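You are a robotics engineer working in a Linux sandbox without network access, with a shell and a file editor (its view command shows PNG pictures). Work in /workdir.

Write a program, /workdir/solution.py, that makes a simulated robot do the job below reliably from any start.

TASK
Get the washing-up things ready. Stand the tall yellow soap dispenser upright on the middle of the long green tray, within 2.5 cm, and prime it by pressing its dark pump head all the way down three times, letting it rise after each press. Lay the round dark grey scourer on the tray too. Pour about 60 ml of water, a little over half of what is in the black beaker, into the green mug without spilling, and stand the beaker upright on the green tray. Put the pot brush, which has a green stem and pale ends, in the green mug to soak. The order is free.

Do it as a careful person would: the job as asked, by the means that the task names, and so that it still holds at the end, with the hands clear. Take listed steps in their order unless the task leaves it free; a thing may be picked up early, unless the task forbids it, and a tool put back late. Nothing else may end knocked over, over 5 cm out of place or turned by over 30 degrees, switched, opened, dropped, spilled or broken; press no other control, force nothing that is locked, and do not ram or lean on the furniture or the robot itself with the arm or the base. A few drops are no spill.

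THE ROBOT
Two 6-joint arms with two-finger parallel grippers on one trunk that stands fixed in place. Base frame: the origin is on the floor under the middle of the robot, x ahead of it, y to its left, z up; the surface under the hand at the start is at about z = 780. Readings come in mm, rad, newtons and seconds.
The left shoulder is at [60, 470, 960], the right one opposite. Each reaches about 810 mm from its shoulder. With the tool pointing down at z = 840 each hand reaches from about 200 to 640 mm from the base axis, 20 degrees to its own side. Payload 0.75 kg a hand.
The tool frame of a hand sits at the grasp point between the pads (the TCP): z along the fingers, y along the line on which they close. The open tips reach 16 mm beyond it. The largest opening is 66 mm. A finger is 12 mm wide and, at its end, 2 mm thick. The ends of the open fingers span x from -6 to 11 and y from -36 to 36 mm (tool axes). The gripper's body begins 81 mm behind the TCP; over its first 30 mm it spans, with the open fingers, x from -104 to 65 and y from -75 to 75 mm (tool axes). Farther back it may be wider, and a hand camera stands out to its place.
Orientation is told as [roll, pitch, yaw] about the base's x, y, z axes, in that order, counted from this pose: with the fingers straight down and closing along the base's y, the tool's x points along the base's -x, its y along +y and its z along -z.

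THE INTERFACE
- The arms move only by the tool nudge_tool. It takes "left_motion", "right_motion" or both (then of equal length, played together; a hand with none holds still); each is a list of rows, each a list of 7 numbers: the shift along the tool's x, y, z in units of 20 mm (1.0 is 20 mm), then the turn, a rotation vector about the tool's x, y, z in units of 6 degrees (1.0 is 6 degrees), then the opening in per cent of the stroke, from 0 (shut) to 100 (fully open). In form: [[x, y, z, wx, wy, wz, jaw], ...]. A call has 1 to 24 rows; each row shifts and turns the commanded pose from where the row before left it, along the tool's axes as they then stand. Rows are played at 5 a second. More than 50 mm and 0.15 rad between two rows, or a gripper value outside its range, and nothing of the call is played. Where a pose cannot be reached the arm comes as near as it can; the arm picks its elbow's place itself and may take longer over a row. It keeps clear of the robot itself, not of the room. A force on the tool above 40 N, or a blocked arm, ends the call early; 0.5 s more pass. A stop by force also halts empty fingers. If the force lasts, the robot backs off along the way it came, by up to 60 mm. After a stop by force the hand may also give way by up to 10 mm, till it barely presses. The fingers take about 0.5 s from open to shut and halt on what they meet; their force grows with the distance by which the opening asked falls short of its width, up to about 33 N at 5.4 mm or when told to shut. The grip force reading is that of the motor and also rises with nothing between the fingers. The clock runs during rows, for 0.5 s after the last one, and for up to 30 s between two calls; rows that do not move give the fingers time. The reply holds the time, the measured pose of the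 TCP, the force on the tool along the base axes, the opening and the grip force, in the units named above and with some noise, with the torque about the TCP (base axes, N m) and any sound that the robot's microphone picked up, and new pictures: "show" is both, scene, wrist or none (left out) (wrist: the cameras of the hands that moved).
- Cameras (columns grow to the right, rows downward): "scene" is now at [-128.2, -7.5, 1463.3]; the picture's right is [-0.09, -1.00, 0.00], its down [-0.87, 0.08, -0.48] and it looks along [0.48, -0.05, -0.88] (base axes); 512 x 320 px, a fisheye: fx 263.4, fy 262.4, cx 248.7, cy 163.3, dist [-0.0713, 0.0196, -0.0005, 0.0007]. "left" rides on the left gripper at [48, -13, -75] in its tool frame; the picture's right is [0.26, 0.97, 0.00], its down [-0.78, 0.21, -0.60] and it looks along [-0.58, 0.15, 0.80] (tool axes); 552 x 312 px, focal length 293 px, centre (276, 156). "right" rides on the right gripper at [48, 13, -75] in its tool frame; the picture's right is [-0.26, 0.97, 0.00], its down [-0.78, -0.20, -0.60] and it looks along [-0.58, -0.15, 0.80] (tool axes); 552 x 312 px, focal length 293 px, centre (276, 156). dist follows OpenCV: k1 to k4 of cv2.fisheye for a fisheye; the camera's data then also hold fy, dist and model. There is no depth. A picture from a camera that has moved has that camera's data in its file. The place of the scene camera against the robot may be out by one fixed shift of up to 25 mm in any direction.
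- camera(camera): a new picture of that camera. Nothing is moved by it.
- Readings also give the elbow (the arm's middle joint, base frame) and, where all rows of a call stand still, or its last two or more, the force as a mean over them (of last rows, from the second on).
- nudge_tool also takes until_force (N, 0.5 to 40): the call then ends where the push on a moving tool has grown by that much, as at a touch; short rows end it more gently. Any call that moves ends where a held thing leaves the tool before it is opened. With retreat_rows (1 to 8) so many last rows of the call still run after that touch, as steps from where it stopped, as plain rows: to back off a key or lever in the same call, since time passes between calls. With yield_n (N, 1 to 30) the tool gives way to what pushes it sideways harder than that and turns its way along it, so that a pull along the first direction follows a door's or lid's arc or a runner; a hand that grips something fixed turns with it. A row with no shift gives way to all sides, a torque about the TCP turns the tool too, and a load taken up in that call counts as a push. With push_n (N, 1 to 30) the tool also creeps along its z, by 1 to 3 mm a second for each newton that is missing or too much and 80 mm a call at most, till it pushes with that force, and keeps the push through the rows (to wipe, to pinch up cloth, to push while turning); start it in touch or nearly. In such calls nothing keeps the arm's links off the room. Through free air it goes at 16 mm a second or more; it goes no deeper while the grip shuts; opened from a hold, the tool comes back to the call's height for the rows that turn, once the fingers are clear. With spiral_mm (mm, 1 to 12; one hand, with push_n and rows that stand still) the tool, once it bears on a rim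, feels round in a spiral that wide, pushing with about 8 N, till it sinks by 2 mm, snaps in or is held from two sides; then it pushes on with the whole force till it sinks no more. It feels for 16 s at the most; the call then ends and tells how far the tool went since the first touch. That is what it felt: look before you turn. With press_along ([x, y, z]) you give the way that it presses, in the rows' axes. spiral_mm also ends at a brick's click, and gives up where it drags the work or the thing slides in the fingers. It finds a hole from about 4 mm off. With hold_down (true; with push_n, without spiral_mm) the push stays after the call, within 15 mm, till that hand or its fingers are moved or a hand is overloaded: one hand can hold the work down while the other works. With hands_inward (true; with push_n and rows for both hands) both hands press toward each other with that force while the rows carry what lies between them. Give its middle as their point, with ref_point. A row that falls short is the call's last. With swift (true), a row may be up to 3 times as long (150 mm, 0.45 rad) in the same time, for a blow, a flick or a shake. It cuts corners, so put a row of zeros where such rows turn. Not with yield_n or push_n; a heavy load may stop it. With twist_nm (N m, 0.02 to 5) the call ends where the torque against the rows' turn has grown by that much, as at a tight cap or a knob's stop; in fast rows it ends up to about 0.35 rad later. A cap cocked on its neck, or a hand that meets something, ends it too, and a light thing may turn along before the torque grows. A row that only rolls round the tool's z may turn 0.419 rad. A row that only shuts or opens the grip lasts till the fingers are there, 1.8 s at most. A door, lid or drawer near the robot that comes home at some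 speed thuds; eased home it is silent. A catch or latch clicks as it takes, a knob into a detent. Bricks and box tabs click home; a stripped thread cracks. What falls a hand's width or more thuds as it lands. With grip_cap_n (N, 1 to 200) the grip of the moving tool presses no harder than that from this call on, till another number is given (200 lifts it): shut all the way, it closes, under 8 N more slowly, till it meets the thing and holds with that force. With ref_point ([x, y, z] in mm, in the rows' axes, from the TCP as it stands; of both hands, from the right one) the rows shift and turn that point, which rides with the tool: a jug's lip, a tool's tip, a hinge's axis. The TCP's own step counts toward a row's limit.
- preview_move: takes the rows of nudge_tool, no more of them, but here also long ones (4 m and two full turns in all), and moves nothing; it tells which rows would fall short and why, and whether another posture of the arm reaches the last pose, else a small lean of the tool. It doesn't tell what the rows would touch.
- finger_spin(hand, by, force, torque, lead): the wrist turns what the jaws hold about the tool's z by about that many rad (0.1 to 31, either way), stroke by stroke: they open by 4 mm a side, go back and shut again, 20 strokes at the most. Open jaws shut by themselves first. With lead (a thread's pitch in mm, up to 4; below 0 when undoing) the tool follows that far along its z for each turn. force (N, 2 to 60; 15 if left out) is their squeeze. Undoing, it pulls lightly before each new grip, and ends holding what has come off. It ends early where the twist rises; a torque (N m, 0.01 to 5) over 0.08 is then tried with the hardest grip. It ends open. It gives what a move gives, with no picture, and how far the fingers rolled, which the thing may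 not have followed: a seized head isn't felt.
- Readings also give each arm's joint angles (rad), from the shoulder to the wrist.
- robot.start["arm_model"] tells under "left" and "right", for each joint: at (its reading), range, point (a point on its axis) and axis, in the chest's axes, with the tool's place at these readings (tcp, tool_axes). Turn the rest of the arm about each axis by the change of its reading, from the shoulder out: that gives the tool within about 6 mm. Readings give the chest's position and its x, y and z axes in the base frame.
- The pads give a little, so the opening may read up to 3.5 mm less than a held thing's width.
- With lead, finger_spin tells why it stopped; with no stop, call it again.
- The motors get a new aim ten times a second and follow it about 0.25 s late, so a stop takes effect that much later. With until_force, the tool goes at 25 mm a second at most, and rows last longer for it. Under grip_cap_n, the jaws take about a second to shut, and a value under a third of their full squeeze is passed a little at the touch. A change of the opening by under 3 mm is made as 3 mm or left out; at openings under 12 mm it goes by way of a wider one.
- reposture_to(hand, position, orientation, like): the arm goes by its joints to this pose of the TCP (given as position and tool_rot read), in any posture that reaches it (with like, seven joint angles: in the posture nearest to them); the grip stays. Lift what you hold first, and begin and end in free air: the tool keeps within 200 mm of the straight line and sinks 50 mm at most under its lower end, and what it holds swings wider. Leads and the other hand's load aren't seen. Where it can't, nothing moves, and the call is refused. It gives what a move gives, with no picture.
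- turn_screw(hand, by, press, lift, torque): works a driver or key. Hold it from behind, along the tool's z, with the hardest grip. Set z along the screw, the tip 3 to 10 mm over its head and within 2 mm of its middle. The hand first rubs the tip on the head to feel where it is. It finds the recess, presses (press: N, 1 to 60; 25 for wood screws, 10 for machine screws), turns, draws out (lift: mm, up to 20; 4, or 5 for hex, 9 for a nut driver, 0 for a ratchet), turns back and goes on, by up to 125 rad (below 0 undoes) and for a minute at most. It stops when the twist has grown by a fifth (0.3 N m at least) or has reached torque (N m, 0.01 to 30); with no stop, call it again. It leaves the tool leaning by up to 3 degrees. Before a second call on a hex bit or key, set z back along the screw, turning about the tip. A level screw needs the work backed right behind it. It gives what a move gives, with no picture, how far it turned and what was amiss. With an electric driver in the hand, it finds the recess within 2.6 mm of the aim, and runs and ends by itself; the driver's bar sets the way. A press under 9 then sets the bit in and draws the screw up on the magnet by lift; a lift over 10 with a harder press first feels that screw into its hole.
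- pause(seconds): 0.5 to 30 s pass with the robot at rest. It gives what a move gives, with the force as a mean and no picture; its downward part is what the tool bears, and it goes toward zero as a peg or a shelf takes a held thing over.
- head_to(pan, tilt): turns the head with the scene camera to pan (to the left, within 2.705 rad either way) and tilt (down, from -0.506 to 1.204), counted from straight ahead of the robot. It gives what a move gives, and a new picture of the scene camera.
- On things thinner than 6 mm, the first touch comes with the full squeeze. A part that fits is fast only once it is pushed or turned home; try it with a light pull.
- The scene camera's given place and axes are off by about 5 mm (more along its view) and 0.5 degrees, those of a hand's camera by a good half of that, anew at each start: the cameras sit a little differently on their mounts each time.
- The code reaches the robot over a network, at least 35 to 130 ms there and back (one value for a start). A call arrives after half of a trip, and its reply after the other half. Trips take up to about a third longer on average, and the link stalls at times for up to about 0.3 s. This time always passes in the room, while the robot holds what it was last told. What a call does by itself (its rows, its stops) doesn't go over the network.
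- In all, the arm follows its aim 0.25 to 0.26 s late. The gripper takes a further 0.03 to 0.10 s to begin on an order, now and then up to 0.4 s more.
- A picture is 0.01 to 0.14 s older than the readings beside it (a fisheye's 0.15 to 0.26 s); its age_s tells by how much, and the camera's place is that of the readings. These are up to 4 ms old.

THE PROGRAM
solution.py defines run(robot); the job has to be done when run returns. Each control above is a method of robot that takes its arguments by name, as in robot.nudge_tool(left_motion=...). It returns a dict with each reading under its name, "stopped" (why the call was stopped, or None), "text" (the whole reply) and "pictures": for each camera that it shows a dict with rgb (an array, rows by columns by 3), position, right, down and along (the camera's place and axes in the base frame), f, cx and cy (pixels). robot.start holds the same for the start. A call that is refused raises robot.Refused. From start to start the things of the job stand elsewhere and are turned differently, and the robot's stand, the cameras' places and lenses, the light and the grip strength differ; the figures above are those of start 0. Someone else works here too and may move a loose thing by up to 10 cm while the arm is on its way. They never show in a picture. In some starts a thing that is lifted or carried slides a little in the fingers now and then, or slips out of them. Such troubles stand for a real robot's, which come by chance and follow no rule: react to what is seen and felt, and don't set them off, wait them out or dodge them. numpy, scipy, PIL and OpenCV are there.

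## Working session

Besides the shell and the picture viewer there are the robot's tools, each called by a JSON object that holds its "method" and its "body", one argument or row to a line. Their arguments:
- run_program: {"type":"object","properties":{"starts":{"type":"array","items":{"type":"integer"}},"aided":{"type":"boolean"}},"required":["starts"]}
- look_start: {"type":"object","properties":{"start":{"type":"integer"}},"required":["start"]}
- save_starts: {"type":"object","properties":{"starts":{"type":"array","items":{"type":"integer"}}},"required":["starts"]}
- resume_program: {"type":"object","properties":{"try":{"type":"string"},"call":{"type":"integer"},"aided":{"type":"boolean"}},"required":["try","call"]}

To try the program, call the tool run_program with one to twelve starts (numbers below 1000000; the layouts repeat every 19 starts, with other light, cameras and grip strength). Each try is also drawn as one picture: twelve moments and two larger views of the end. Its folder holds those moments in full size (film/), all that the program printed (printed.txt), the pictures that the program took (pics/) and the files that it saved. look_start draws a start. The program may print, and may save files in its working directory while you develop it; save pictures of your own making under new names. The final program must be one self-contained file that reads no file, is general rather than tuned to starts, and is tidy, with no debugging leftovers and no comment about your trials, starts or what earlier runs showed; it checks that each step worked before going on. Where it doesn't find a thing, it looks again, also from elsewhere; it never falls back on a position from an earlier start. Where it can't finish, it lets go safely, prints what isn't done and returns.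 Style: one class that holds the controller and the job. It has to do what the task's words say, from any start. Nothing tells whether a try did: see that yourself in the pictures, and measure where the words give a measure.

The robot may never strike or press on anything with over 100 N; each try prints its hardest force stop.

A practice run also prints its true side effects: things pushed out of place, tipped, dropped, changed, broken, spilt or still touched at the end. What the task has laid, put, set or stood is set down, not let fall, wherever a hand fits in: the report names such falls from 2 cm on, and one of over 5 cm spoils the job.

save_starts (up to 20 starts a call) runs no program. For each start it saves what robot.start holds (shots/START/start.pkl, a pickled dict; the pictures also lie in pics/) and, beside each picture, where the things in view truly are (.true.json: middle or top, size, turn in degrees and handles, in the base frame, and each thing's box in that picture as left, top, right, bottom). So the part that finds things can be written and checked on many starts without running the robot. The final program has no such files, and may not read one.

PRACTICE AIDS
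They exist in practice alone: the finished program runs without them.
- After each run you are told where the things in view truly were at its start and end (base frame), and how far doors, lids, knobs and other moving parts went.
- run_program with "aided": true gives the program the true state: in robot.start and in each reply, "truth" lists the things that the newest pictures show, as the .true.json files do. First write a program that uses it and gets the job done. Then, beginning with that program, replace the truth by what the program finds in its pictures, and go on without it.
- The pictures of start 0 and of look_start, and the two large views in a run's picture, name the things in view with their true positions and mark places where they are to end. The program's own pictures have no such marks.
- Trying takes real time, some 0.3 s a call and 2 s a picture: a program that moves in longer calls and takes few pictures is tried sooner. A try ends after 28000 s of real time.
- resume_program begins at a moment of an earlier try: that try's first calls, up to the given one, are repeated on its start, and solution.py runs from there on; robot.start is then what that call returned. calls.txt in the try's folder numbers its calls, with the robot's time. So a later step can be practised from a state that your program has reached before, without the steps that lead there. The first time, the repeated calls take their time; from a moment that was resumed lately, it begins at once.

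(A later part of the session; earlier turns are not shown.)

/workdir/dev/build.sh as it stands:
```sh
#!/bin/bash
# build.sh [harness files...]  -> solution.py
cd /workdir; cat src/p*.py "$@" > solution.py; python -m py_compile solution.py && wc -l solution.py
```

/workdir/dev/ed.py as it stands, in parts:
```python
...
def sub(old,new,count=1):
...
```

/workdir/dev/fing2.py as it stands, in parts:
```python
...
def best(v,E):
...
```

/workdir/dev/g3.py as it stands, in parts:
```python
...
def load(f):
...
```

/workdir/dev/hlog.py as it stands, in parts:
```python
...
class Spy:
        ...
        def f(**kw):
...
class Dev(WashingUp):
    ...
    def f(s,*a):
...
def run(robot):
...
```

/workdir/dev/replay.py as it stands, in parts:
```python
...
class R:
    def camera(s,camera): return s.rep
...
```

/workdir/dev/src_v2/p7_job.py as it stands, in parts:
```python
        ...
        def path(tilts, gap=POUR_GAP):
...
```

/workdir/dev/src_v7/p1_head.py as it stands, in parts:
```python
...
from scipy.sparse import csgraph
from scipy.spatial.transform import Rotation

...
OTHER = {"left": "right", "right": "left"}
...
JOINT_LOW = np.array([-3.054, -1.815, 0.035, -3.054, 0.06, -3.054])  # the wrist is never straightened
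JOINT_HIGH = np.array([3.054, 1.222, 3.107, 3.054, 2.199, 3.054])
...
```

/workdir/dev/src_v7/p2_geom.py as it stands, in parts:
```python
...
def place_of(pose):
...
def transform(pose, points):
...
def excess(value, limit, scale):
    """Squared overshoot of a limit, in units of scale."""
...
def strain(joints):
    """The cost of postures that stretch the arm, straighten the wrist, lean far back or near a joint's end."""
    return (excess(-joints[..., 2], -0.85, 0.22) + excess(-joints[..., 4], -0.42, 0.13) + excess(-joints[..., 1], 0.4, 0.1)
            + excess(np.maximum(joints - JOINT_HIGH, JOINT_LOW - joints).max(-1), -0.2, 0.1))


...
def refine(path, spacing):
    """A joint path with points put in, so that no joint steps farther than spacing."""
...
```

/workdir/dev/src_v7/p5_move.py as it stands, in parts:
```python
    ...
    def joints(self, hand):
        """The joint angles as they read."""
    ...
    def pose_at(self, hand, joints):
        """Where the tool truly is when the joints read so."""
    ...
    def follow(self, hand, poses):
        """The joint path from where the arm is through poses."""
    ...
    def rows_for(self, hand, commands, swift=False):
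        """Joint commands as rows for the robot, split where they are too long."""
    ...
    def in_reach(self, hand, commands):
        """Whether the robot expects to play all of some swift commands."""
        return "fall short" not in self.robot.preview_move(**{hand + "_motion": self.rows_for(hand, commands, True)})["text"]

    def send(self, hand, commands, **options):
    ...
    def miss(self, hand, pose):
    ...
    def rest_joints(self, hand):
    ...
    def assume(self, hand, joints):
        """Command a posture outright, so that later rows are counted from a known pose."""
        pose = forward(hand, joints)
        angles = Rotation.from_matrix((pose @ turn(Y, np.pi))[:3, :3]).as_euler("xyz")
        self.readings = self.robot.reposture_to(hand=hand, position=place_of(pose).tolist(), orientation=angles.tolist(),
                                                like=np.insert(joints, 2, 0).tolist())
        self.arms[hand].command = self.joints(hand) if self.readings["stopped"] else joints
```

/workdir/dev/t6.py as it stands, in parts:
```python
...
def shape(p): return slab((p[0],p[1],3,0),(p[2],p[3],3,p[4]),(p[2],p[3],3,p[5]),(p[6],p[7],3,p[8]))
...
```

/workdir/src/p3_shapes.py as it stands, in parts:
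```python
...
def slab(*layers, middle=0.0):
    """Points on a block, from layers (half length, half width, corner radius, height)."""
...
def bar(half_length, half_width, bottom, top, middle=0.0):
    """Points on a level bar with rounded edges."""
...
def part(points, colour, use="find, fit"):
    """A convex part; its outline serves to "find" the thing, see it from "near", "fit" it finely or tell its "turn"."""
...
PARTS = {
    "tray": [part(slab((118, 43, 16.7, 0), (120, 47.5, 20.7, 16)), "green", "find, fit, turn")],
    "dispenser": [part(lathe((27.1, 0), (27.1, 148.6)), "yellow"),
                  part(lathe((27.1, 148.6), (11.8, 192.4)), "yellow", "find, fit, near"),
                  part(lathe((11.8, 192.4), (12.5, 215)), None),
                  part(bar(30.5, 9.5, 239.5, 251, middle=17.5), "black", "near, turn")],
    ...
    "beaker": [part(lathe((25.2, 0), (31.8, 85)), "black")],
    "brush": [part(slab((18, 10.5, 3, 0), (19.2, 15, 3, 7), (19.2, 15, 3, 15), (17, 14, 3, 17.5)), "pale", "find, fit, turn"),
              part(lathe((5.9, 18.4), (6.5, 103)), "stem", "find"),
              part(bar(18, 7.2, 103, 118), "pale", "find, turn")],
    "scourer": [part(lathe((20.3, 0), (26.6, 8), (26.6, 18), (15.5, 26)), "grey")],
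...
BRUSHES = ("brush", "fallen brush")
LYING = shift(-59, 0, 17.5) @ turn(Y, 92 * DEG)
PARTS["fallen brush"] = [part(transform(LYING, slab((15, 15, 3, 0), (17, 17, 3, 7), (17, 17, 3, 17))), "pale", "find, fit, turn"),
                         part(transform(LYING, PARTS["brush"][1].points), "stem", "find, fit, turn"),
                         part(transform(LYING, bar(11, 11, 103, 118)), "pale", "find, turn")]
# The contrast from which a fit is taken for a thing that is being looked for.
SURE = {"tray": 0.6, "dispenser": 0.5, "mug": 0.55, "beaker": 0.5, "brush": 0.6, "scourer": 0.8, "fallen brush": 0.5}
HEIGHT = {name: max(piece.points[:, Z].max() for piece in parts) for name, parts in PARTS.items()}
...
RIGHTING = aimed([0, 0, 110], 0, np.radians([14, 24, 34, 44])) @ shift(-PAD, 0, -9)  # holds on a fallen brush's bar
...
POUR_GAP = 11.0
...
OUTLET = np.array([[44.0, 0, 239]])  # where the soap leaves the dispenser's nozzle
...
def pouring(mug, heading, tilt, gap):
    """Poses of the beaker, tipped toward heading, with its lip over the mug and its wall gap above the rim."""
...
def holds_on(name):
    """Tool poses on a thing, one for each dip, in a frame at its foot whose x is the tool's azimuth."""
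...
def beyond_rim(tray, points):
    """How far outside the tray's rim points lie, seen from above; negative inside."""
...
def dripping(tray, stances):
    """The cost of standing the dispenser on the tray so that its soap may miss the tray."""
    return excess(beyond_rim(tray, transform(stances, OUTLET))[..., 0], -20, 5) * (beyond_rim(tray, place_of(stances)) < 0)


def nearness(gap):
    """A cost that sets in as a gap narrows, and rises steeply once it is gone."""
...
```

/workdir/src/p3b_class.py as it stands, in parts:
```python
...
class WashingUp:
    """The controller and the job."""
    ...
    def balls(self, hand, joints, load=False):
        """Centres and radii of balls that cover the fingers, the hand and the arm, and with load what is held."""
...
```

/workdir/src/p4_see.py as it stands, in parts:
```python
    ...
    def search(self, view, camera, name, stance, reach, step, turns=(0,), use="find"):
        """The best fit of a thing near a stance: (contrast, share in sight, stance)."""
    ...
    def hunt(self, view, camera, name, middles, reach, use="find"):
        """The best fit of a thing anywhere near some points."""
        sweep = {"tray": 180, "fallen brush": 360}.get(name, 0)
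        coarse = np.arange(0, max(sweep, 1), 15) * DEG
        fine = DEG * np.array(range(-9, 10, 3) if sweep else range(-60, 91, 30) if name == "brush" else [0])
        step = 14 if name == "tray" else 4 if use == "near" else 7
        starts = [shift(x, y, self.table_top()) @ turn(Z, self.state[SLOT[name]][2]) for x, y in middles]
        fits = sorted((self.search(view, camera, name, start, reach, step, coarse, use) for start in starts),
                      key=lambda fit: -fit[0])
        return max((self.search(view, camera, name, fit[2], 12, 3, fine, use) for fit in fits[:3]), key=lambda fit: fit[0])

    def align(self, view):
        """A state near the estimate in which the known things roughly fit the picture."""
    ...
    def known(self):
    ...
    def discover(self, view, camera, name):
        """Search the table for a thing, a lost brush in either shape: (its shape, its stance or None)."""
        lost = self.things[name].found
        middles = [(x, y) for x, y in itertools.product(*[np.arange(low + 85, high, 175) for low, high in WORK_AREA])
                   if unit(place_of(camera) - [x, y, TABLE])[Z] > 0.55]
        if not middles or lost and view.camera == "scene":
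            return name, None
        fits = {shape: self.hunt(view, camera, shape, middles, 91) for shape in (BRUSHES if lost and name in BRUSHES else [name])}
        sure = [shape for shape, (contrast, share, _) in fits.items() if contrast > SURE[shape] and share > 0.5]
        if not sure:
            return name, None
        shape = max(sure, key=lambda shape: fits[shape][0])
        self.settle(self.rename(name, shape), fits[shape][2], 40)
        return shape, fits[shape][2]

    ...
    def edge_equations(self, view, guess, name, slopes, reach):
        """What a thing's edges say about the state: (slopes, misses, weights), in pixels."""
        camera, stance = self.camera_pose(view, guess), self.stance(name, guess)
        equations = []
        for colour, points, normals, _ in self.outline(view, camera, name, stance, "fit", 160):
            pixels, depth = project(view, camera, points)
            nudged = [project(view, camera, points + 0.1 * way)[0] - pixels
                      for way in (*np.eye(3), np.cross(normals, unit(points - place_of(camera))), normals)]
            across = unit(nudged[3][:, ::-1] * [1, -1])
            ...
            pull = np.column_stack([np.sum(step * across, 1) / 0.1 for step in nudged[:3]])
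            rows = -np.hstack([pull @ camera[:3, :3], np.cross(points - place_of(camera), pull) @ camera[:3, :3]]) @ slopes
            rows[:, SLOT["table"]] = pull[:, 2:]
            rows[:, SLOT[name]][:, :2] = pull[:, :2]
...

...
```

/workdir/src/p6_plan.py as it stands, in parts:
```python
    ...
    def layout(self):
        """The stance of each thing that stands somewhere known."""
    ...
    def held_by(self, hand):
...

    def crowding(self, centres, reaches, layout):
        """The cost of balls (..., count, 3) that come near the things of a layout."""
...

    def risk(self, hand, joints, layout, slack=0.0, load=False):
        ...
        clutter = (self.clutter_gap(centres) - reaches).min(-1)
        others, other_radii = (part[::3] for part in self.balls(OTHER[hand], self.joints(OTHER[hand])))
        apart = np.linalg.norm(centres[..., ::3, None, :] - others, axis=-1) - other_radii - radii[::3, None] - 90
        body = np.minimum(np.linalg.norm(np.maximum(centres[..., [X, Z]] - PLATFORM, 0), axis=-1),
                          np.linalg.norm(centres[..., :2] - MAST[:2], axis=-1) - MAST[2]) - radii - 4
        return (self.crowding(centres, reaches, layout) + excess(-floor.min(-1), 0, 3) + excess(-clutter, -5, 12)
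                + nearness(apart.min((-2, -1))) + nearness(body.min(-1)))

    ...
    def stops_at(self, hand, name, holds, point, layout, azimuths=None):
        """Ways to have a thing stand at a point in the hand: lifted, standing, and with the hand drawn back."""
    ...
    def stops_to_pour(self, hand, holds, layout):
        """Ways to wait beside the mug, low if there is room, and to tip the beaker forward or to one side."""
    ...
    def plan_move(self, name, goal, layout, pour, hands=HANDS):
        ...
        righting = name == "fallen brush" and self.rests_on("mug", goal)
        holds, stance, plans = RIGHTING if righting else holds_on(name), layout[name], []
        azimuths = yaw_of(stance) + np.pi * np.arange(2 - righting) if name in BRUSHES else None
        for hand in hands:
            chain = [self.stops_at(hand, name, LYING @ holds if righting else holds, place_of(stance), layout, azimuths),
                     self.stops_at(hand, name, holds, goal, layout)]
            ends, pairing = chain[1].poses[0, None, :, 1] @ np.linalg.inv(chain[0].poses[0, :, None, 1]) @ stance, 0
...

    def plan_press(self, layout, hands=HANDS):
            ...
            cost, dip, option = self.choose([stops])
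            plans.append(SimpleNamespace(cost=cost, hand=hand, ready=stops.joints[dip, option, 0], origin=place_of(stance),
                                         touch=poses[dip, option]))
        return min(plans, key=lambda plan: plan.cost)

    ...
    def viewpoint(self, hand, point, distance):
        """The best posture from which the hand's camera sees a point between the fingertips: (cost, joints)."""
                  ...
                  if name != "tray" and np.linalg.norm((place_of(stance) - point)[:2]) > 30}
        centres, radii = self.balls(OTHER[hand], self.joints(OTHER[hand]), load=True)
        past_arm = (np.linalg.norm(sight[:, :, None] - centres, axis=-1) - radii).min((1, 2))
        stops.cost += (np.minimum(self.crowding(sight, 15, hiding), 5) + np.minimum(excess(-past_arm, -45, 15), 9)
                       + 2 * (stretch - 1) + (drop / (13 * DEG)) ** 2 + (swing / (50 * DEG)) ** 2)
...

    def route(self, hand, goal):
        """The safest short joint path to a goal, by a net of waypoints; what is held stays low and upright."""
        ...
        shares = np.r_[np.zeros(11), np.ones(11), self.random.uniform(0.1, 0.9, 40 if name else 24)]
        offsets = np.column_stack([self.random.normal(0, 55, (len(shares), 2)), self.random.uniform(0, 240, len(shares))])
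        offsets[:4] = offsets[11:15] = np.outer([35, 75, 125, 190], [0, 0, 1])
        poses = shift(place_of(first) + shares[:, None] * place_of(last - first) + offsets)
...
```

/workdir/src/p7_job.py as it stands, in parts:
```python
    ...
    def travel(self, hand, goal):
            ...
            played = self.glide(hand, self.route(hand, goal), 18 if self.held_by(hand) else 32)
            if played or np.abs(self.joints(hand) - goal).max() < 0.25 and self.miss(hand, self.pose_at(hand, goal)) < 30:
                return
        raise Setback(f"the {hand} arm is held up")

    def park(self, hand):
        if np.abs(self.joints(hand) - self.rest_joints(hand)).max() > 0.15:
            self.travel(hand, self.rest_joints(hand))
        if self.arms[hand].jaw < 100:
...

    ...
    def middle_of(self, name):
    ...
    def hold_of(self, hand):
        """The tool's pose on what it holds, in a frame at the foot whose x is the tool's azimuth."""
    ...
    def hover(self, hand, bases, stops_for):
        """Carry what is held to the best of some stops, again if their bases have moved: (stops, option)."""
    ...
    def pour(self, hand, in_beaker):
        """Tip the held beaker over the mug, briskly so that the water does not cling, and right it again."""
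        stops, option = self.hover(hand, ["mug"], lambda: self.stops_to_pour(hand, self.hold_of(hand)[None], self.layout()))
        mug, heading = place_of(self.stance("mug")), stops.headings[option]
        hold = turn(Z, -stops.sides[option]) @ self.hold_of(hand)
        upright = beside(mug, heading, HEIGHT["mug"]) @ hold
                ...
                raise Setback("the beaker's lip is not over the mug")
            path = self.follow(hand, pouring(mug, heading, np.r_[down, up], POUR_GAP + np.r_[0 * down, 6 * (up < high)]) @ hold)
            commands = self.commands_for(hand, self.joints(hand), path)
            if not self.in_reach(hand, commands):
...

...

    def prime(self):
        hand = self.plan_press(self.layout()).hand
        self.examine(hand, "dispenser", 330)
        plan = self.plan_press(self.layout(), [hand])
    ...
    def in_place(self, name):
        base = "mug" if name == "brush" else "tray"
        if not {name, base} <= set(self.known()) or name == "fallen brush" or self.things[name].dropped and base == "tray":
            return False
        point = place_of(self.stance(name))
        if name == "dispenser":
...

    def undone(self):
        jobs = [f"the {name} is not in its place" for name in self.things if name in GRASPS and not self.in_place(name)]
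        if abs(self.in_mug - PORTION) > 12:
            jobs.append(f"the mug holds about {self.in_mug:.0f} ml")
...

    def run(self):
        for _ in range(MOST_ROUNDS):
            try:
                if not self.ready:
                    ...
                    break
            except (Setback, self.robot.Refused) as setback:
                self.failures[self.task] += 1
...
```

View /workdir/m0.png

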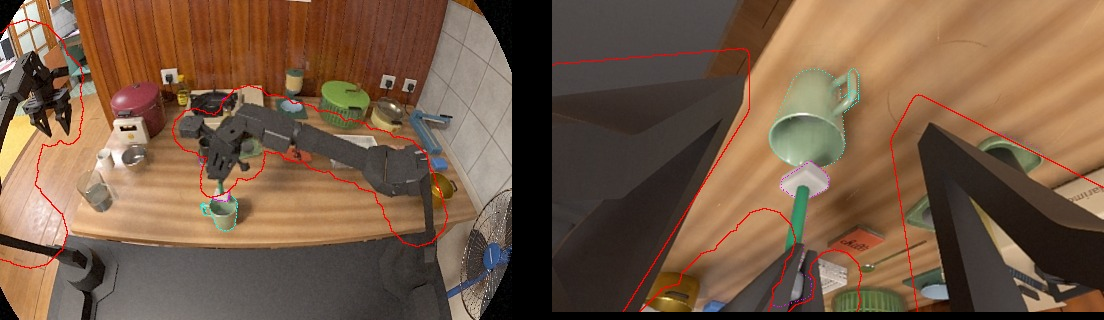

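```bash
cd /workdir; cat > /tmp/e2.py <<'EOF'
exec(open('/workdir/dev/ed.py').read())
sub('''        others, other_radii = (part[::3] for part in self.balls(OTHER[hand], self.joints(OTHER[hand])))
        apart = np.linalg.norm(centres[..., ::3, None, :] - others, axis=-1) - other_radii - radii[::3, None] - 90
''','''        apart = self.arm_gap(OTHER[hand], centres) - radii - 35
''')
sub("+ nearness(apart.min((-2, -1))) + nearness(body.min(-1)))","+ nearness(apart.min(-1)) + nearness(body.min(-1)))")
sub('''    def crowding(self''','''    def arm_gap(self, hand, points):
        """How far points are from an arm and what it holds."""
        flat, gaps = points.reshape(-1, 3), np.inf
        for centre, radius in zip(*self.balls(hand, self.joints(hand), load=True)):
            gaps = np.minimum(gaps, cdist([centre], flat)[0] - radius)
        return gaps.reshape(points.shape[:-1])

    def crowding(self''')
sub('''        centres, radii = self.balls(OTHER[hand], self.joints(OTHER[hand]), load=True)
        past_arm = (np.linalg.norm(sight[:, :, None] - centres, axis=-1) - radii).min((1, 2))
''','''        past_arm = self.arm_gap(OTHER[hand], sight).min(1)
''')
sub("from scipy.spatial.transform","from scipy.spatial.distance import cdist\nfrom scipy.spatial.transform")
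EOF
python3 /tmp/e2.py; dev/build.sh dev/hlog.py
cat > dev/gaps.py <<'EOF'
"""least gap between the arms per run, and (with V) what the present viewpoint planner would choose there"""
import sys,time; sys.path.insert(0,'/workdir/dev'); from replay import *
out=[];V='V' in sys.argv
for d in sorted(sum([glob.glob('/workdir/runs/'+g) for g in sys.argv[1:]],[])):
    calls,pics=pickle.load(open(d+'/log.pkl','rb')); best=(999,)
    rb=R(); rb.start=pics[0][3]; w=WashingUp(rb)
    for n,cam,rep,rd,st,P,th in pics:
        w.readings=rd; w.state=st; w.things={k:SimpleNamespace(**t) for k,t in th.items()}
        c,r=w.balls('left',w.joints('left'),True); g=(w.arm_gap('right',c)-r).min()
        if g<best[0]: best=(g,n,cam,rd,st,w.things)
    g,n,cam,w.readings,w.state,w.things=best; txt=''
    if V and g<60 and cam!='scene':
        busy=OTHER[cam]; name=w.held_by(busy); base='mug' if name=='brush' else 'tray'; w.relief[:]=0
        w.readings={**w.readings,cam+'_joint angles':np.insert(w.rest_joints(cam),2,0)}
        cost,q=w.viewpoint(cam,w.middle_of(base),340); t=time.process_time(); path=w.route(cam,q); t=time.process_time()-t
        c,r=w.balls(cam,refine(np.vstack([w.joints(cam),path]),.03)); txt='->%.0f(c%.1f,%.1fs)'%((w.arm_gap(busy,c)-r).min(),cost,t)
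    if g<60: out.append('%s@%d:%.0f%s'%(d.split('start')[1],n,g,txt))
print(*out)
EOF
export OMP_NUM_THREADS=1 OPENBLAS_NUM_THREADS=1; python3 dev/gaps.py '06[6-9]_*' '071_*' V
```

```text
1786 solution.py
43@157:4->73(c1.2,0.1s) 44@162:54->53(c4.7,0.1s) 47@159:15->61(c1.0,0.1s) 48@66:55->55(c3.9,0.1s) 49@85:31->74(c1.6,0.0s) 50@168:20->75(c1.0,0.0s) 51@159:47->52(c1.0,0.1s) 52@160:27->73(c4.9,0.1s) 53@156:31->86(c1.2,0.0s) 54@162:54->52(c5.6,0.1s) 55@34:58->57(c4.4,0.1s) 56@85:25->87(c1.1,0.0s) 57@66:56->56(c4.6,0.1s) 58@33:55->54(c4.5,0.1s) 60@82:20->74(c1.2,0.1s) 61@81:37->94(c5.1,0.1s) 62@160:4->77(c1.2,0.1s) 63@160:49->49(c4.2,0.1s) 78@69:24->60(c3.8,0.1s) 80@122:46->47(c1.7,0.0s) 86@64:28->72(c4.1,0.1s) 87@93:32->74(c1.7,0.0s) 88@190:23->79(c1.0,0.0s) 91@69:30->77(c4.4,0.1s) 100@160:8->77(c1.2,0.0s) 101@156:45->64(c4.5,0.1s) 104@155:10->68(c0.9,0.1s) 105@73:34->75(c4.9,0.1s) 106@89:23->60(c1.8,0.0s) 107@162:20->78(c1.1,0.0s) 108@68:29->74(c5.4,0.1s) 110@157:34->85(c1.1,0.0s) 111@122:38->51(c5.1,0.1s) 112@34:45->64(c4.0,0.1s) 113@124:29->67(c1.3,0.0s) 114@67:21->78(c4.1,0.1s) 115@34:56->54(c4.0,0.1s) 116@76:28->65(c3.6,0.1s) 117@85:21->73(c1.3,0.0s) 118@33:49->53(c4.0,0.0s) 120@158:53->51(c4.9,0.1s)
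```

```bash
cd /workdir; cat > /tmp/e2.py <<'EOF'
exec(open('/workdir/dev/ed.py').read())
sub('''    return (excess(-joints[..., 2], -0.85, 0.22) + excess(-joints[..., 4], -0.42, 0.13) + excess(-joints[..., 1], 0.4, 0.1)
            + excess(np.maximum(joints - JOINT_HIGH, JOINT_LOW - joints).max(-1), -0.2, 0.1))
''','''    beyond = np.maximum(joints - JOINT_HIGH, JOINT_LOW - joints).max(-1)
    return (excess(-joints[..., 2], -0.85, 0.22) + excess(-joints[..., 4], -0.42, 0.13)
            + excess(-joints[..., 1], 0.4, 0.1) + excess(beyond, -0.2, 0.1))
''')
sub('''    "brush": [part(slab((18, 10.5, 3, 0), (19.2, 15, 3, 7), (19.2, 15, 3, 15), (17, 14, 3, 17.5)), "pale", "find, fit, turn"),
''','''    "brush": [part(slab((18, 10.5, 3, 0), (19.2, 15, 3, 7), (19.2, 15, 3, 15), (17, 14, 3, 17.5)),
                   "pale", "find, fit, turn"),
''')
sub('''PARTS["fallen brush"] = [part(transform(LYING, slab((15, 15, 3, 0), (17, 17, 3, 7), (17, 17, 3, 17))), "pale", "find, fit, turn"),
                         part(transform(LYING, PARTS["brush"][1].points), "stem", "find, fit, turn"),
                         part(transform(LYING, bar(11, 11, 103, 118)), "pale", "find, turn")]
''','''PARTS["fallen brush"] = [
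    part(transform(LYING, slab((15, 15, 3, 0), (17, 17, 3, 7), (17, 17, 3, 17))), "pale", "find, fit, turn"),
    part(transform(LYING, PARTS["brush"][1].points), "stem", "find, fit, turn"),
    part(transform(LYING, bar(11, 11, 103, 118)), "pale", "find, turn")]
''')
sub('''    return excess(beyond_rim(tray, transform(stances, OUTLET))[..., 0], -20, 5) * (beyond_rim(tray, place_of(stances)) < 0)
''','''    on_tray = beyond_rim(tray, place_of(stances)) < 0
    return on_tray * excess(beyond_rim(tray, transform(stances, OUTLET))[..., 0], -20, 5)
''')
sub('''        return max((self.search(view, camera, name, fit[2], 12, 3, fine, use) for fit in fits[:3]), key=lambda fit: fit[0])
''','''        return max((self.search(view, camera, name, fit[2], 12, 3, fine, use) for fit in fits[:3]),
                   key=lambda fit: fit[0])
''')
sub('''        fits = {shape: self.hunt(view, camera, shape, middles, 91) for shape in (BRUSHES if lost and name in BRUSHES else [name])}
''','''        shapes = BRUSHES if lost and name in BRUSHES else [name]
        fits = {shape: self.hunt(view, camera, shape, middles, 91) for shape in shapes}
''')
sub('''            rows = -np.hstack([pull @ camera[:3, :3], np.cross(points - place_of(camera), pull) @ camera[:3, :3]]) @ slopes
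''','''            twist = np.cross(points - place_of(camera), pull)
            rows = -np.hstack([pull @ camera[:3, :3], twist @ camera[:3, :3]]) @ slopes
''')
sub('''        return "fall short" not in self.robot.preview_move(**{hand + "_motion": self.rows_for(hand, commands, True)})["text"]
''','''        preview = self.robot.preview_move(**{hand + "_motion": self.rows_for(hand, commands, swift=True)})
        return "fall short" not in preview["text"]
''')
sub('''        self.readings = self.robot.reposture_to(hand=hand, position=place_of(pose).tolist(), orientation=angles.tolist(),
                                                like=np.insert(joints, 2, 0).tolist())
''','''        self.readings = self.robot.reposture_to(hand=hand, position=place_of(pose).tolist(),
                                                orientation=angles.tolist(), like=np.insert(joints, 2, 0).tolist())
''')
sub('''            chain = [self.stops_at(hand, name, LYING @ holds if righting else holds, place_of(stance), layout, azimuths),
''','''            chain = [self.stops_at(hand, name, grasps, place_of(stance), layout, azimuths),
''')
sub('''        holds, stance, plans = RIGHTING if righting else holds_on(name), layout[name], []
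''','''        holds, grasps = (RIGHTING, LYING @ RIGHTING) if righting else (holds_on(name), holds_on(name))
        stance, plans = layout[name], []
''')
sub('''            plans.append(SimpleNamespace(cost=cost, hand=hand, ready=stops.joints[dip, option, 0], origin=place_of(stance),
                                         touch=poses[dip, option]))
''','''            plans.append(SimpleNamespace(cost=cost, hand=hand, ready=stops.joints[dip, option, 0],
                                         origin=place_of(stance), touch=poses[dip, option]))
''')
sub('''        offsets = np.column_stack([self.random.normal(0, 55, (len(shares), 2)), self.random.uniform(0, 240, len(shares))])
''','''        offsets = np.c_[self.random.normal(0, 55, (len(shares), 2)), self.random.uniform(0, 240, len(shares))]
''')
sub('''            if played or np.abs(self.joints(hand) - goal).max() < 0.25 and self.miss(hand, self.pose_at(hand, goal)) < 30:
                return
''','''            near = np.abs(self.joints(hand) - goal).max() < 0.25 and self.miss(hand, self.pose_at(hand, goal)) < 30
            if played or near:
                return
''')
sub('''        stops, option = self.hover(hand, ["mug"], lambda: self.stops_to_pour(hand, self.hold_of(hand)[None], self.layout()))
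''','''        stops, option = self.hover(hand, ["mug"], lambda: self.stops_to_pour(
            hand, self.hold_of(hand)[None], self.layout()))
''')
sub('''            path = self.follow(hand, pouring(mug, heading, np.r_[down, up], POUR_GAP + np.r_[0 * down, 6 * (up < high)]) @ hold)
''','''            gaps = POUR_GAP + np.r_[np.zeros(len(down)), 6 * (up < high)]
            path = self.follow(hand, pouring(mug, heading, np.r_[down, up], gaps) @ hold)
''')
sub('''        base = "mug" if name == "brush" else "tray"
        if not {name, base} <= set(self.known()) or name == "fallen brush" or self.things[name].dropped and base == "tray":
            return False
''','''        """Whether a thing stands where it belongs; one that has fallen onto the tray is to be set down anew."""
        base = "mug" if name == "brush" else "tray"
        if name == "fallen brush" or {name, base} - set(self.known()) or self.things[name].dropped and base == "tray":
            return False
''')
sub('''    def prime(self):
''','''    def prime(self):
        """Set shut fingertips over the pump head and make the presses that are still due."""
''')
sub('''    def undone(self):
''','''    def undone(self):
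        """What is left of the job, in words."""
''')
sub('''    def park(self, hand):
''','''    def park(self, hand):
        """Bring an empty hand to rest at its side, open and out of the scene camera's way."""
''')
sub('''    def run(self):
''','''    def run(self):
        """Look, do one piece of the job, and look again, till all is done or nothing more can be."""
''')
sub("except (Setback, self.robot.Refused) as setback:","except (Setback, self.robot.Refused, np.linalg.LinAlgError) as setback:")
EOF
python3 /tmp/e2.py; dev/build.sh; awk 'length>120{print FILENAME": "FNR": "length}' src/*.py; cp -r src dev/src_v8; dev/build.sh dev/hlog.py
```

```text
1683 solution.py
1803 solution.py
```

{"method": "run_program", "body": {
  "starts": [122,123,124,125,126,127,128,129,130,131],
  "aided": true
}}

```text
start 122: the program ran to its end; ended at 379 s after 246 calls; force stops 0; side effects: none; picture: runs/072_start122/film.png
truly, at the start (base frame, mm): soap dispenser middle [418.0, 378.0, 887.0], turned -47.0 degrees; sponge tray middle [628.0, 132.0, 788.0], turned -86.0 degrees; soap pump middle [405.0, 366.0, 1024.0], slid to -0.0 (shut 0.0, open 14.0); steel scourer middle [487.0, -113.0, 793.0], turned -65.0 degrees; beaker middle [385.0, 280.0, 823.0], turned 114.0 degrees; tea mug middle [381.0, 84.0, 828.0], turned -94.0 degrees; pot brush middle [426.0, -223.0, 839.0], turned -56.0 degrees; floor fan vanes middle [12.0, -686.0, 990.0], turned to 0.0 degrees (shut 0.0, open 180.0); small pot middle [400.0, -700.0, 818.0], turned -90.0 degrees
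truly, at the end (base frame, mm): soap dispenser middle [622.0, 131.0, 891.0], turned -28.0 degrees; sponge tray middle [628.0, 132.0, 788.0], turned -86.0 degrees; soap pump middle [614.0, 115.0, 1028.0], slid to -0.0 (shut 0.0, open 14.0); steel scourer middle [623.0, 204.0, 797.0], turned -38.0 degrees; beaker middle [636.0, 56.0, 827.0], turned 70.0 degrees; tea mug middle [381.0, 84.0, 828.0], turned -94.0 degrees; pot brush middle [385.0, 97.0, 843.0], turned 59.0 degrees; water jug middle [400.0, 560.0, 845.0], turned -90.0 degrees; floor fan vanes middle [12.0, -686.0, 990.0], turned to 0.0 degrees (shut 0.0, open 180.0); small pot middle [400.0, -700.0, 818.0], turned -90.0 degrees
truly, parts that move: soap pump slides from 0 (shut) to 14 (open) mm: -0 at the start, -0 to 14 on the way, -0 at the end; floor fan vanes turns from 0 (shut) to 180 (open) degrees: 0 at the start, 0 to 0 on the way, 0 at the end; cartridge lock lever slides from 0 (shut) to 28 (open) mm: 27.7 at the start, 27.7 to 27.7 on the way, 27.7 at the end; table stove knob turns from 0 (shut) to 150 (open) degrees: 0 at the start, 0 to 0 on the way, 0 at the end; cartridge cover turns from 0 (shut) to 115 (open) degrees: -0 at the start, -0 to -0 on the way, -0 at the end; rice cooker cook key slides from 0 (shut) to 2 (open) mm: -0 at the start, -0 to -0 on the way, -0 at the end; rice cooker lid turns from 0 (shut) to 100 (open) degrees: -0 at the start, -0 to -0 on the way, -0 at the end
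Trying again: the brush has slid in the fingers.
Trying again: the right hand cannot reach its goal.
Trying again: the scourer is no longer where it was.
All is done.
beaL beaker 112.9ml mug 57.9ml disL bruR slid:bru@118:19 slid:bru@119:25 regrip:bru@129:46 slid:bru@130:27 scoL moved:sco@165:62 scoL calls 246 t 379 cpu 27

start 123: the program ran to its end; ended at 325 s after 214 calls; force stops 0; side effects: none; picture: runs/072_start123/film.png
truly, at the start (base frame, mm): soap dispenser middle [450.0, 287.0, 887.0], turned -157.0 degrees; sponge tray middle [600.0, 66.0, 788.0], turned 105.0 degrees; soap pump middle [443.0, 303.0, 1024.0], slid to -0.0 (shut 0.0, open 14.0); steel scourer middle [379.0, -231.0, 793.0], turned -148.0 degrees; beaker middle [412.0, 132.0, 823.0], turned 15.0 degrees; tea mug middle [299.0, 84.0, 828.0], turned 81.0 degrees; pot brush middle [352.0, -43.0, 839.0], turned 71.0 degrees; small pot middle [350.0, -750.0, 818.0], turned -90.0 degrees
truly, at the end (base frame, mm): soap dispenser middle [594.0, 65.0, 891.0], turned -158.0 degrees; sponge tray middle [601.0, 67.0, 788.0], turned 106.0 degrees; soap pump middle [587.0, 81.0, 1028.0], slid to -0.0 (shut 0.0, open 14.0); steel scourer middle [623.0, -3.0, 797.0], turned -86.0 degrees; beaker middle [580.0, 138.0, 827.0], turned 52.0 degrees; tea mug middle [300.0, 84.0, 828.0], turned 81.0 degrees; pot brush middle [299.0, 71.0, 843.0], turned 79.0 degrees; water jug middle [350.0, 510.0, 845.0], turned -90.0 degrees
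truly, parts that move: soap pump slides from 0 (shut) to 14 (open) mm: -0 at the start, -0 to 14 on the way, -0 at the end; table stove knob turns from 0 (shut) to 150 (open) degrees: 0 at the start, 0 to 0 on the way, 0 at the end; cartridge lock lever slides from 0 (shut) to 28 (open) mm: 27.7 at the start, 27.7 to 27.7 on the way, 27.7 at the end; cartridge cover turns from 0 (shut) to 115 (open) degrees: -0 at the start, -0 to -0 on the way, -0 at the end; sesame mill crank turns from 0 (shut) to 360 (open) degrees: -0 at the start, -0 to -0 on the way, -0 at the end; salad spinner lid turns from 0 (shut) to 100 (open) degrees: -0 at the start, -0 to -0 on the way, -0 at the end; salad spinner crank turns from 0 (shut) to 360 (open) degrees: 0 at the start, 0 to 0 on the way, 0 at the end; rice cooker cook key slides from 0 (shut) to 2 (open) mm: -0 at the start, -0 to -0 on the way, -0 at the end
All is done.
scoR disL beaL beaker 111.9ml mug 57.5ml bruR calls 214 t 325 cpu 24

start 124: the program ran to its end; ended at 344 s after 227 calls; force stops 0; side effects: none; picture: runs/072_start124/film.png
truly, at the start (base frame, mm): soap dispenser middle [497.0, 68.0, 887.0], turned -95.0 degrees; sponge tray middle [605.0, -39.0, 788.0], turned 99.0 degrees; soap pump middle [480.0, 70.0, 1024.0], slid to -0.0 (shut 0.0, open 14.0); steel scourer middle [478.0, -216.0, 793.0], turned 74.0 degrees; beaker middle [324.0, 103.0, 823.0], turned -50.0 degrees; tea mug middle [409.0, -58.0, 828.0], turned -11.0 degrees; pot brush middle [291.0, -201.0, 839.0], turned 134.0 degrees; water jug middle [350.0, 410.0, 845.0], turned -90.0 degrees; rice measure middle [540.0, 470.0, 815.0], turned -90.0 degrees
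truly, at the end (base frame, mm): soap dispenser middle [609.0, -36.0, 891.0], turned -131.0 degrees; sponge tray middle [607.0, -38.0, 788.0], turned 99.0 degrees; soap pump middle [596.0, -24.0, 1028.0], slid to -0.0 (shut 0.0, open 14.0); steel scourer middle [620.0, -107.0, 797.0], turned 64.0 degrees; beaker middle [598.0, 35.0, 827.0], turned -11.0 degrees; tea mug middle [408.0, -58.0, 828.0], turned -11.0 degrees; pot brush middle [392.0, -55.0, 843.0], turned 51.0 degrees; water jug middle [350.0, 410.0, 845.0], turned -90.0 degrees
truly, parts that move: soap pump slides from 0 (shut) to 14 (open) mm: -0 at the start, -0 to 14 on the way, -0 at the end; table stove knob turns from 0 (shut) to 150 (open) degrees: 0 at the start, 0 to 0 on the way, 0 at the end; cartridge lock lever slides from 0 (shut) to 28 (open) mm: 27.7 at the start, 27.7 to 27.7 on the way, 27.7 at the end; cartridge cover turns from 0 (shut) to 115 (open) degrees: -0 at the start, -0 to -0 on the way, -0 at the end; rice cooker cook key slides from 0 (shut) to 2 (open) mm: -0 at the start, -0 to -0 on the way, -0 at the end; rice cooker lid turns from 0 (shut) to 100 (open) degrees: -0 at the start, -0 to -0 on the way, -0 at the end; sesame mill crank turns from 0 (shut) to 360 (open) degrees: -0 at the start, -0 to -0 on the way, -0 at the end
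All is done.
scoR disL beaL beaker 113.2ml mug 55.4ml bruR calls 227 t 344 cpu 24

start 125: the program ran to its end; ended at 335 s after 224 calls; force stops 0; side effects: none; picture: runs/072_start125/film.png
truly, at the start (base frame, mm): soap dispenser middle [573.0, 164.0, 887.0], turned -92.0 degrees; sponge tray middle [623.0, -52.0, 788.0], turned 83.0 degrees; soap pump middle [556.0, 164.0, 1024.0], slid to -0.0 (shut 0.0, open 14.0); steel scourer middle [467.0, -350.0, 793.0], turned 74.0 degrees; beaker middle [392.0, 73.0, 823.0], turned -120.0 degrees; tea mug middle [363.0, -190.0, 828.0], turned -124.0 degrees; pot brush middle [372.0, -386.0, 839.0], turned 174.0 degrees; water jug middle [400.0, 409.0, 845.0], turned -90.0 degrees
truly, at the end (base frame, mm): soap dispenser middle [609.0, -45.0, 891.0], turned -152.0 degrees; sponge tray middle [623.0, -52.0, 788.0], turned 83.0 degrees; soap pump middle [601.0, -30.0, 1028.0], slid to -0.0 (shut 0.0, open 14.0); steel scourer middle [616.0, -125.0, 797.0], turned 66.0 degrees; beaker middle [630.0, 27.0, 827.0], turned -106.0 degrees; tea mug middle [363.0, -190.0, 828.0], turned -124.0 degrees; pot brush middle [370.0, -178.0, 843.0], turned -136.0 degrees; water jug middle [400.0, 409.0, 845.0], turned -90.0 degrees
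truly, parts that move: soap pump slides from 0 (shut) to 14 (open) mm: -0 at the start, -0 to 14 on the way, -0 at the end; table stove knob turns from 0 (shut) to 150 (open) degrees: 0 at the start, 0 to 0 on the way, 0 at the end; cartridge lock lever slides from 0 (shut) to 28 (open) mm: 27.7 at the start, 27.7 to 27.7 on the way, 27.7 at the end; cartridge cover turns from 0 (shut) to 115 (open) degrees: -0 at the start, -0 to -0 on the way, -0 at the end; rice cooker cook key slides from 0 (shut) to 2 (open) mm: -0 at the start, -0 to -0 on the way, -0 at the end; rice cooker lid turns from 0 (shut) to 100 (open) degrees: -0 at the start, -0 to -0 on the way, -0 at the end; sesame mill crank turns from 0 (shut) to 360 (open) degrees: -0 at the start, -0 to -0 on the way, -0 at the end
All is done.
beaR beaker 112.0ml mug 60.8ml bruR scoR disL calls 224 t 335 cpu 24

start 126: the program ran to its end; ended at 349 s after 227 calls; force stops 0; side effects: none; picture: runs/072_start126/film.png
truly, at the start (base frame, mm): soap dispenser middle [434.0, 283.0, 887.0], turned 130.0 degrees; sponge tray middle [639.0, 58.0, 788.0], turned -82.0 degrees; soap pump middle [447.0, 294.0, 1024.0], slid to -0.0 (shut 0.0, open 14.0); steel scourer middle [508.0, -302.0, 793.0], turned -176.0 degrees; beaker middle [448.0, 190.0, 823.0], turned -97.0 degrees; tea mug middle [399.0, -39.0, 828.0], turned -136.0 degrees; pot brush middle [325.0, -240.0, 839.0], turned -60.0 degrees
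truly, at the end (base frame, mm): soap dispenser middle [634.0, 52.0, 891.0], turned 144.0 degrees; sponge tray middle [638.0, 56.0, 788.0], turned -82.0 degrees; soap pump middle [644.0, 66.0, 1028.0], slid to -0.0 (shut 0.0, open 14.0); steel scourer middle [647.0, -16.0, 797.0], turned 153.0 degrees; beaker middle [628.0, 125.0, 827.0], turned -69.0 degrees; tea mug middle [399.0, -39.0, 828.0], turned -136.0 degrees; pot brush middle [406.0, -26.0, 843.0], turned -104.0 degrees; water jug middle [400.0, 460.0, 845.0], turned -90.0 degrees
truly, parts that move: soap pump slides from 0 (shut) to 14 (open) mm: -0 at the start, -0 to 14 on the way, -0 at the end; table stove knob turns from 0 (shut) to 150 (open) degrees: 0 at the start, 0 to 0 on the way, 0 at the end; cartridge lock lever slides from 0 (shut) to 28 (open) mm: 27.7 at the start, 27.7 to 27.7 on the way, 27.7 at the end; cartridge cover turns from 0 (shut) to 115 (open) degrees: -0 at the start, -0 to -0 on the way, -0 at the end; sesame mill crank turns from 0 (shut) to 360 (open) degrees: -0 at the start, -0 to -0 on the way, -0 at the end; rice cooker cook key slides from 0 (shut) to 2 (open) mm: -0 at the start, -0 to -0 on the way, -0 at the end; rice cooker lid turns from 0 (shut) to 100 (open) degrees: -0 at the start, -0 to -0 on the way, -0 at the end
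All is done.
scoR disL beaL beaker 111.4ml mug 59.3ml bruR calls 227 t 348 cpu 24

start 127: the program ran to its end; ended at 400 s after 270 calls; force stops 0; side effects: none; picture: runs/072_start127/film.png
truly, at the start (base frame, mm): soap dispenser middle [518.0, 232.0, 887.0], turned -137.0 degrees; sponge tray middle [581.0, 19.0, 788.0], turned -104.0 degrees; soap pump middle [506.0, 245.0, 1024.0], slid to -0.0 (shut 0.0, open 14.0); steel scourer middle [355.0, -93.0, 793.0], turned -85.0 degrees; beaker middle [395.0, 254.0, 823.0], turned -168.0 degrees; tea mug middle [390.0, 34.0, 828.0], turned 103.0 degrees; pot brush middle [387.0, -260.0, 839.0], turned 106.0 degrees; small pot middle [350.0, -750.0, 818.0], turned -90.0 degrees
truly, at the end (base frame, mm): soap dispenser middle [585.0, 21.0, 891.0], turned -151.0 degrees; sponge tray middle [582.0, 20.0, 788.0], turned -104.0 degrees; soap pump middle [577.0, 36.0, 1028.0], slid to -0.0 (shut 0.0, open 14.0); steel scourer middle [563.0, -56.0, 797.0], turned -32.0 degrees; beaker middle [608.0, 95.0, 827.0], turned 162.0 degrees; tea mug middle [390.0, 34.0, 828.0], turned 103.0 degrees; pot brush middle [393.0, 21.0, 843.0], turned 75.0 degrees; water jug middle [350.0, 510.0, 845.0], turned -90.0 degrees
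truly, parts that move: soap pump slides from 0 (shut) to 14 (open) mm: -0 at the start, -0 to 14 on the way, -0 at the end; table stove knob turns from 0 (shut) to 150 (open) degrees: 0 at the start, 0 to 0 on the way, 0 at the end; cartridge lock lever slides from 0 (shut) to 28 (open) mm: 27.7 at the start, 27.7 to 27.7 on the way, 27.7 at the end; cartridge cover turns from 0 (shut) to 115 (open) degrees: -0 at the start, -0 to -0 on the way, -0 at the end; rice cooker cook key slides from 0 (shut) to 2 (open) mm: -0 at the start, -0 to -0 on the way, -0 at the end; sesame mill crank turns from 0 (shut) to 360 (open) degrees: -0 at the start, -0 to -0 on the way, -0 at the end; salad spinner lid turns from 0 (shut) to 100 (open) degrees: -0 at the start, -0 to -0 on the way, -0 at the end; rice cooker lid turns from 0 (shut) to 100 (open) degrees: -0 at the start, -0 to -0 on the way, -0 at the end
Trying again: the scourer is no longer where it was.
Trying again: the beaker has slid in the fingers.
All is done.
scoR moved:sco@19:59 beaL beaker 111.8ml slid:bea@38:26 slid:bea@39:24 scoR beaL beaker 111.2ml mug 56.2ml disL bruR calls 270 t 400 cpu 32

start 128: the program ran to its end; ended at 319 s after 221 calls; force stops 0; side effects: none; picture: runs/072_start128/film.png
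truly, at the start (base frame, mm): soap dispenser middle [445.0, 168.0, 887.0], turned 162.0 degrees; sponge tray middle [594.0, -17.0, 788.0], turned -69.0 degrees; soap pump middle [451.0, 184.0, 1024.0], slid to -0.0 (shut 0.0, open 14.0); steel scourer middle [477.0, -363.0, 793.0], turned 121.0 degrees; beaker middle [377.0, 61.0, 823.0], turned -41.0 degrees; tea mug middle [406.0, -93.0, 828.0], turned -71.0 degrees; pot brush middle [295.0, -188.0, 839.0], turned 65.0 degrees; water jug middle [400.0, 409.0, 845.0], turned -90.0 degrees
truly, at the end (base frame, mm): soap dispenser middle [596.0, -21.0, 891.0], turned 169.0 degrees; sponge tray middle [595.0, -17.0, 788.0], turned -69.0 degrees; soap pump middle [600.0, -4.0, 1028.0], slid to -0.0 (shut 0.0, open 14.0); steel scourer middle [621.0, -81.0, 797.0], turned 117.0 degrees; beaker middle [566.0, 60.0, 827.0], turned 6.0 degrees; tea mug middle [406.0, -93.0, 828.0], turned -71.0 degrees; pot brush middle [401.0, -77.0, 843.0], turned 49.0 degrees; water jug middle [400.0, 409.0, 845.0], turned -90.0 degrees
truly, parts that move: soap pump slides from 0 (shut) to 14 (open) mm: -0 at the start, -0 to 14 on the way, -0 at the end; table stove knob turns from 0 (shut) to 150 (open) degrees: 0 at the start, 0 to 0 on the way, 0 at the end; cartridge lock lever slides from 0 (shut) to 28 (open) mm: 27.7 at the start, 27.7 to 27.7 on the way, 27.7 at the end; cartridge cover turns from 0 (shut) to 115 (open) degrees: -0 at the start, -0 to -0 on the way, -0 at the end; rice cooker cook key slides from 0 (shut) to 2 (open) mm: -0 at the start, -0 to -0 on the way, -0 at the end; rice cooker lid turns from 0 (shut) to 100 (open) degrees: -0 at the start, -0 to -0 on the way, -0 at the end
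All is done.
scoR beaR beaker 115.6ml mug 57.1ml bruR disL calls 221 t 319 cpu 25

start 129: the program ran to its end; ended at 327 s after 219 calls; force stops 0; side effects: none; picture: runs/072_start129/film.png
truly, at the start (base frame, mm): soap dispenser middle [528.0, 331.0, 887.0], turned -101.0 degrees; sponge tray middle [608.0, 22.0, 788.0], turned -75.0 degrees; soap pump middle [511.0, 334.0, 1024.0], slid to -0.0 (shut 0.0, open 14.0); steel scourer middle [528.0, -202.0, 793.0], turned 24.0 degrees; beaker middle [400.0, 95.0, 823.0], turned -150.0 degrees; tea mug middle [422.0, -26.0, 828.0], turned -95.0 degrees; pot brush middle [363.0, -130.0, 839.0], turned -74.0 degrees; floor fan vanes middle [12.0, -736.0, 990.0], turned to 0.0 degrees (shut 0.0, open 180.0)
truly, at the end (base frame, mm): soap dispenser middle [607.0, 21.0, 891.0], turned -135.0 degrees; sponge tray middle [609.0, 23.0, 788.0], turned -75.0 degrees; soap pump middle [595.0, 34.0, 1028.0], slid to -0.0 (shut 0.0, open 14.0); steel scourer middle [631.0, -45.0, 797.0], turned 7.0 degrees; beaker middle [592.0, 96.0, 827.0], turned -113.0 degrees; tea mug middle [422.0, -26.0, 828.0], turned -95.0 degrees; pot brush middle [421.0, -8.0, 843.0], turned -65.0 degrees; water jug middle [400.0, 510.0, 845.0], turned -90.0 degrees; floor fan vanes middle [12.0, -736.0, 990.0], turned to 0.0 degrees (shut 0.0, open 180.0)
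truly, parts that move: soap pump slides from 0 (shut) to 14 (open) mm: -0 at the start, -0 to 14 on the way, -0 at the end; floor fan vanes turns from 0 (shut) to 180 (open) degrees: 0 at the start, 0 to 0 on the way, 0 at the end; table stove knob turns from 0 (shut) to 150 (open) degrees: 0 at the start, 0 to 0 on the way, 0 at the end; cartridge lock lever slides from 0 (shut) to 28 (open) mm: 27.7 at the start, 27.7 to 27.7 on the way, 27.7 at the end; cartridge cover turns from 0 (shut) to 115 (open) degrees: -0 at the start, -0 to -0 on the way, -0 at the end; sesame mill crank turns from 0 (shut) to 360 (open) degrees: -0 at the start, -0 to -0 on the way, -0 at the end; rice cooker cook key slides from 0 (shut) to 2 (open) mm: -0 at the start, -0 to -0 on the way, -0 at the end; rice cooker lid turns from 0 (shut) to 100 (open) degrees: -0 at the start, -0 to -0 on the way, -0 at the end
All is done.
scoR disL beaL beaker 111.3ml mug 64.3ml bruL calls 219 t 327 cpu 22

start 130: the program ran to its end; ended at 325 s after 219 calls; force stops 0; side effects: none; picture: runs/072_start130/film.png
truly, at the start (base frame, mm): soap dispenser middle [488.0, 276.0, 887.0], turned -60.0 degrees; sponge tray middle [534.0, 25.0, 788.0], turned -118.0 degrees; soap pump middle [473.0, 267.0, 1024.0], slid to -0.0 (shut 0.0, open 14.0); steel scourer middle [465.0, -319.0, 793.0], turned -103.0 degrees; beaker middle [370.0, 154.0, 823.0], turned 103.0 degrees; tea mug middle [344.0, 0.0, 828.0], turned -107.0 degrees; pot brush middle [386.0, -209.0, 839.0], turned -37.0 degrees; water jug middle [350.0, 460.0, 845.0], turned -90.0 degrees; rice measure middle [540.0, 520.0, 815.0], turned -90.0 degrees; steel rice bowl middle [545.0, 385.0, 808.0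], turned -90.0 degrees
truly, at the end (base frame, mm): soap dispenser middle [538.0, 24.0, 891.0], turned -67.0 degrees; sponge tray middle [534.0, 25.0, 788.0], turned -118.0 degrees; soap pump middle [522.0, 17.0, 1028.0], slid to -0.0 (shut 0.0, open 14.0); steel scourer middle [499.0, -43.0, 797.0], turned -78.0 degrees; beaker middle [577.0, 94.0, 827.0], turned 100.0 degrees; tea mug middle [344.0, 0.0, 828.0], turned -107.0 degrees; pot brush middle [348.0, 16.0, 843.0], turned 35.0 degrees; water jug middle [350.0, 460.0, 845.0], turned -90.0 degrees; rice measure middle [540.0, 520.0, 815.0], turned -90.0 degrees
truly, parts that move: soap pump slides from 0 (shut) to 14 (open) mm: -0 at the start, -0 to 14 on the way, -0 at the end; cartridge lock lever slides from 0 (shut) to 28 (open) mm: 27.7 at the start, 27.7 to 27.7 on the way, 27.7 at the end; table stove knob turns from 0 (shut) to 150 (open) degrees: 0 at the start, 0 to 0 on the way, 0 at the end; rice cooker cook key slides from 0 (shut) to 2 (open) mm: -0 at the start, -0 to -0 on the way, -0 at the end; cartridge cover turns from 0 (shut) to 115 (open) degrees: -0 at the start, -0 to -0 on the way, -0 at the end; rice cooker lid turns from 0 (shut) to 100 (open) degrees: -0 at the start, -0 to -0 on the way, -0 at the end
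All is done.
beaL beaker 112.6ml mug 56.6ml bruR scoR disL calls 219 t 325 cpu 24

start 131: the program ran to its end; ended at 330 s after 226 calls; force stops 0; side effects: none; picture: runs/072_start131/film.png
truly, at the start (base frame, mm): soap dispenser middle [543.0, 267.0, 887.0], turned 36.0 degrees; sponge tray middle [601.0, 18.0, 788.0], turned -74.0 degrees; soap pump middle [553.0, 253.0, 1024.0], slid to -0.0 (shut 0.0, open 14.0); steel scourer middle [479.0, -250.0, 793.0], turned 84.0 degrees; beaker middle [326.0, 77.0, 823.0], turned -94.0 degrees; tea mug middle [338.0, -89.0, 828.0], turned 168.0 degrees; pot brush middle [396.0, -325.0, 839.0], turned 108.0 degrees; water jug middle [400.0, 459.0, 845.0], turned -90.0 degrees
truly, at the end (base frame, mm): soap dispenser middle [597.0, 15.0, 891.0], turned 41.0 degrees; sponge tray middle [601.0, 18.0, 788.0], turned -73.0 degrees; soap pump middle [608.0, 1.0, 1028.0], slid to -0.0 (shut 0.0, open 14.0); steel scourer middle [625.0, -50.0, 797.0], turned 69.0 degrees; beaker middle [584.0, 89.0, 827.0], turned -66.0 degrees; tea mug middle [338.0, -89.0, 828.0], turned 168.0 degrees; pot brush middle [353.0, -91.0, 843.0], turned 52.0 degrees; water jug middle [400.0, 459.0, 845.0], turned -90.0 degrees
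truly, parts that move: soap pump slides from 0 (shut) to 14 (open) mm: -0 at the start, -0 to 14 on the way, -0 at the end; cartridge lock lever slides from 0 (shut) to 28 (open) mm: 27.7 at the start, 27.7 to 27.7 on the way, 27.7 at the end; table stove knob turns from 0 (shut) to 150 (open) degrees: 0 at the start, 0 to 0 on the way, 0 at the end; rice cooker cook key slides from 0 (shut) to 2 (open) mm: -0 at the start, -0 to -0 on the way, -0 at the end; rice cooker lid turns from 0 (shut) to 100 (open) degrees: -0 at the start, -0 to -0 on the way, -0 at the end; cartridge cover turns from 0 (shut) to 115 (open) degrees: -0 at the start, -0 to -0 on the way, -0 at the end
Trying again: the dispenser has slid in the fingers.
All is done.
disL slid:dis@28:26 slid:dis@29:25 moved:dis@50:16 beaL beaker 112.2ml mug 58.4ml bruR scoR calls 226 t 330 cpu 24
```

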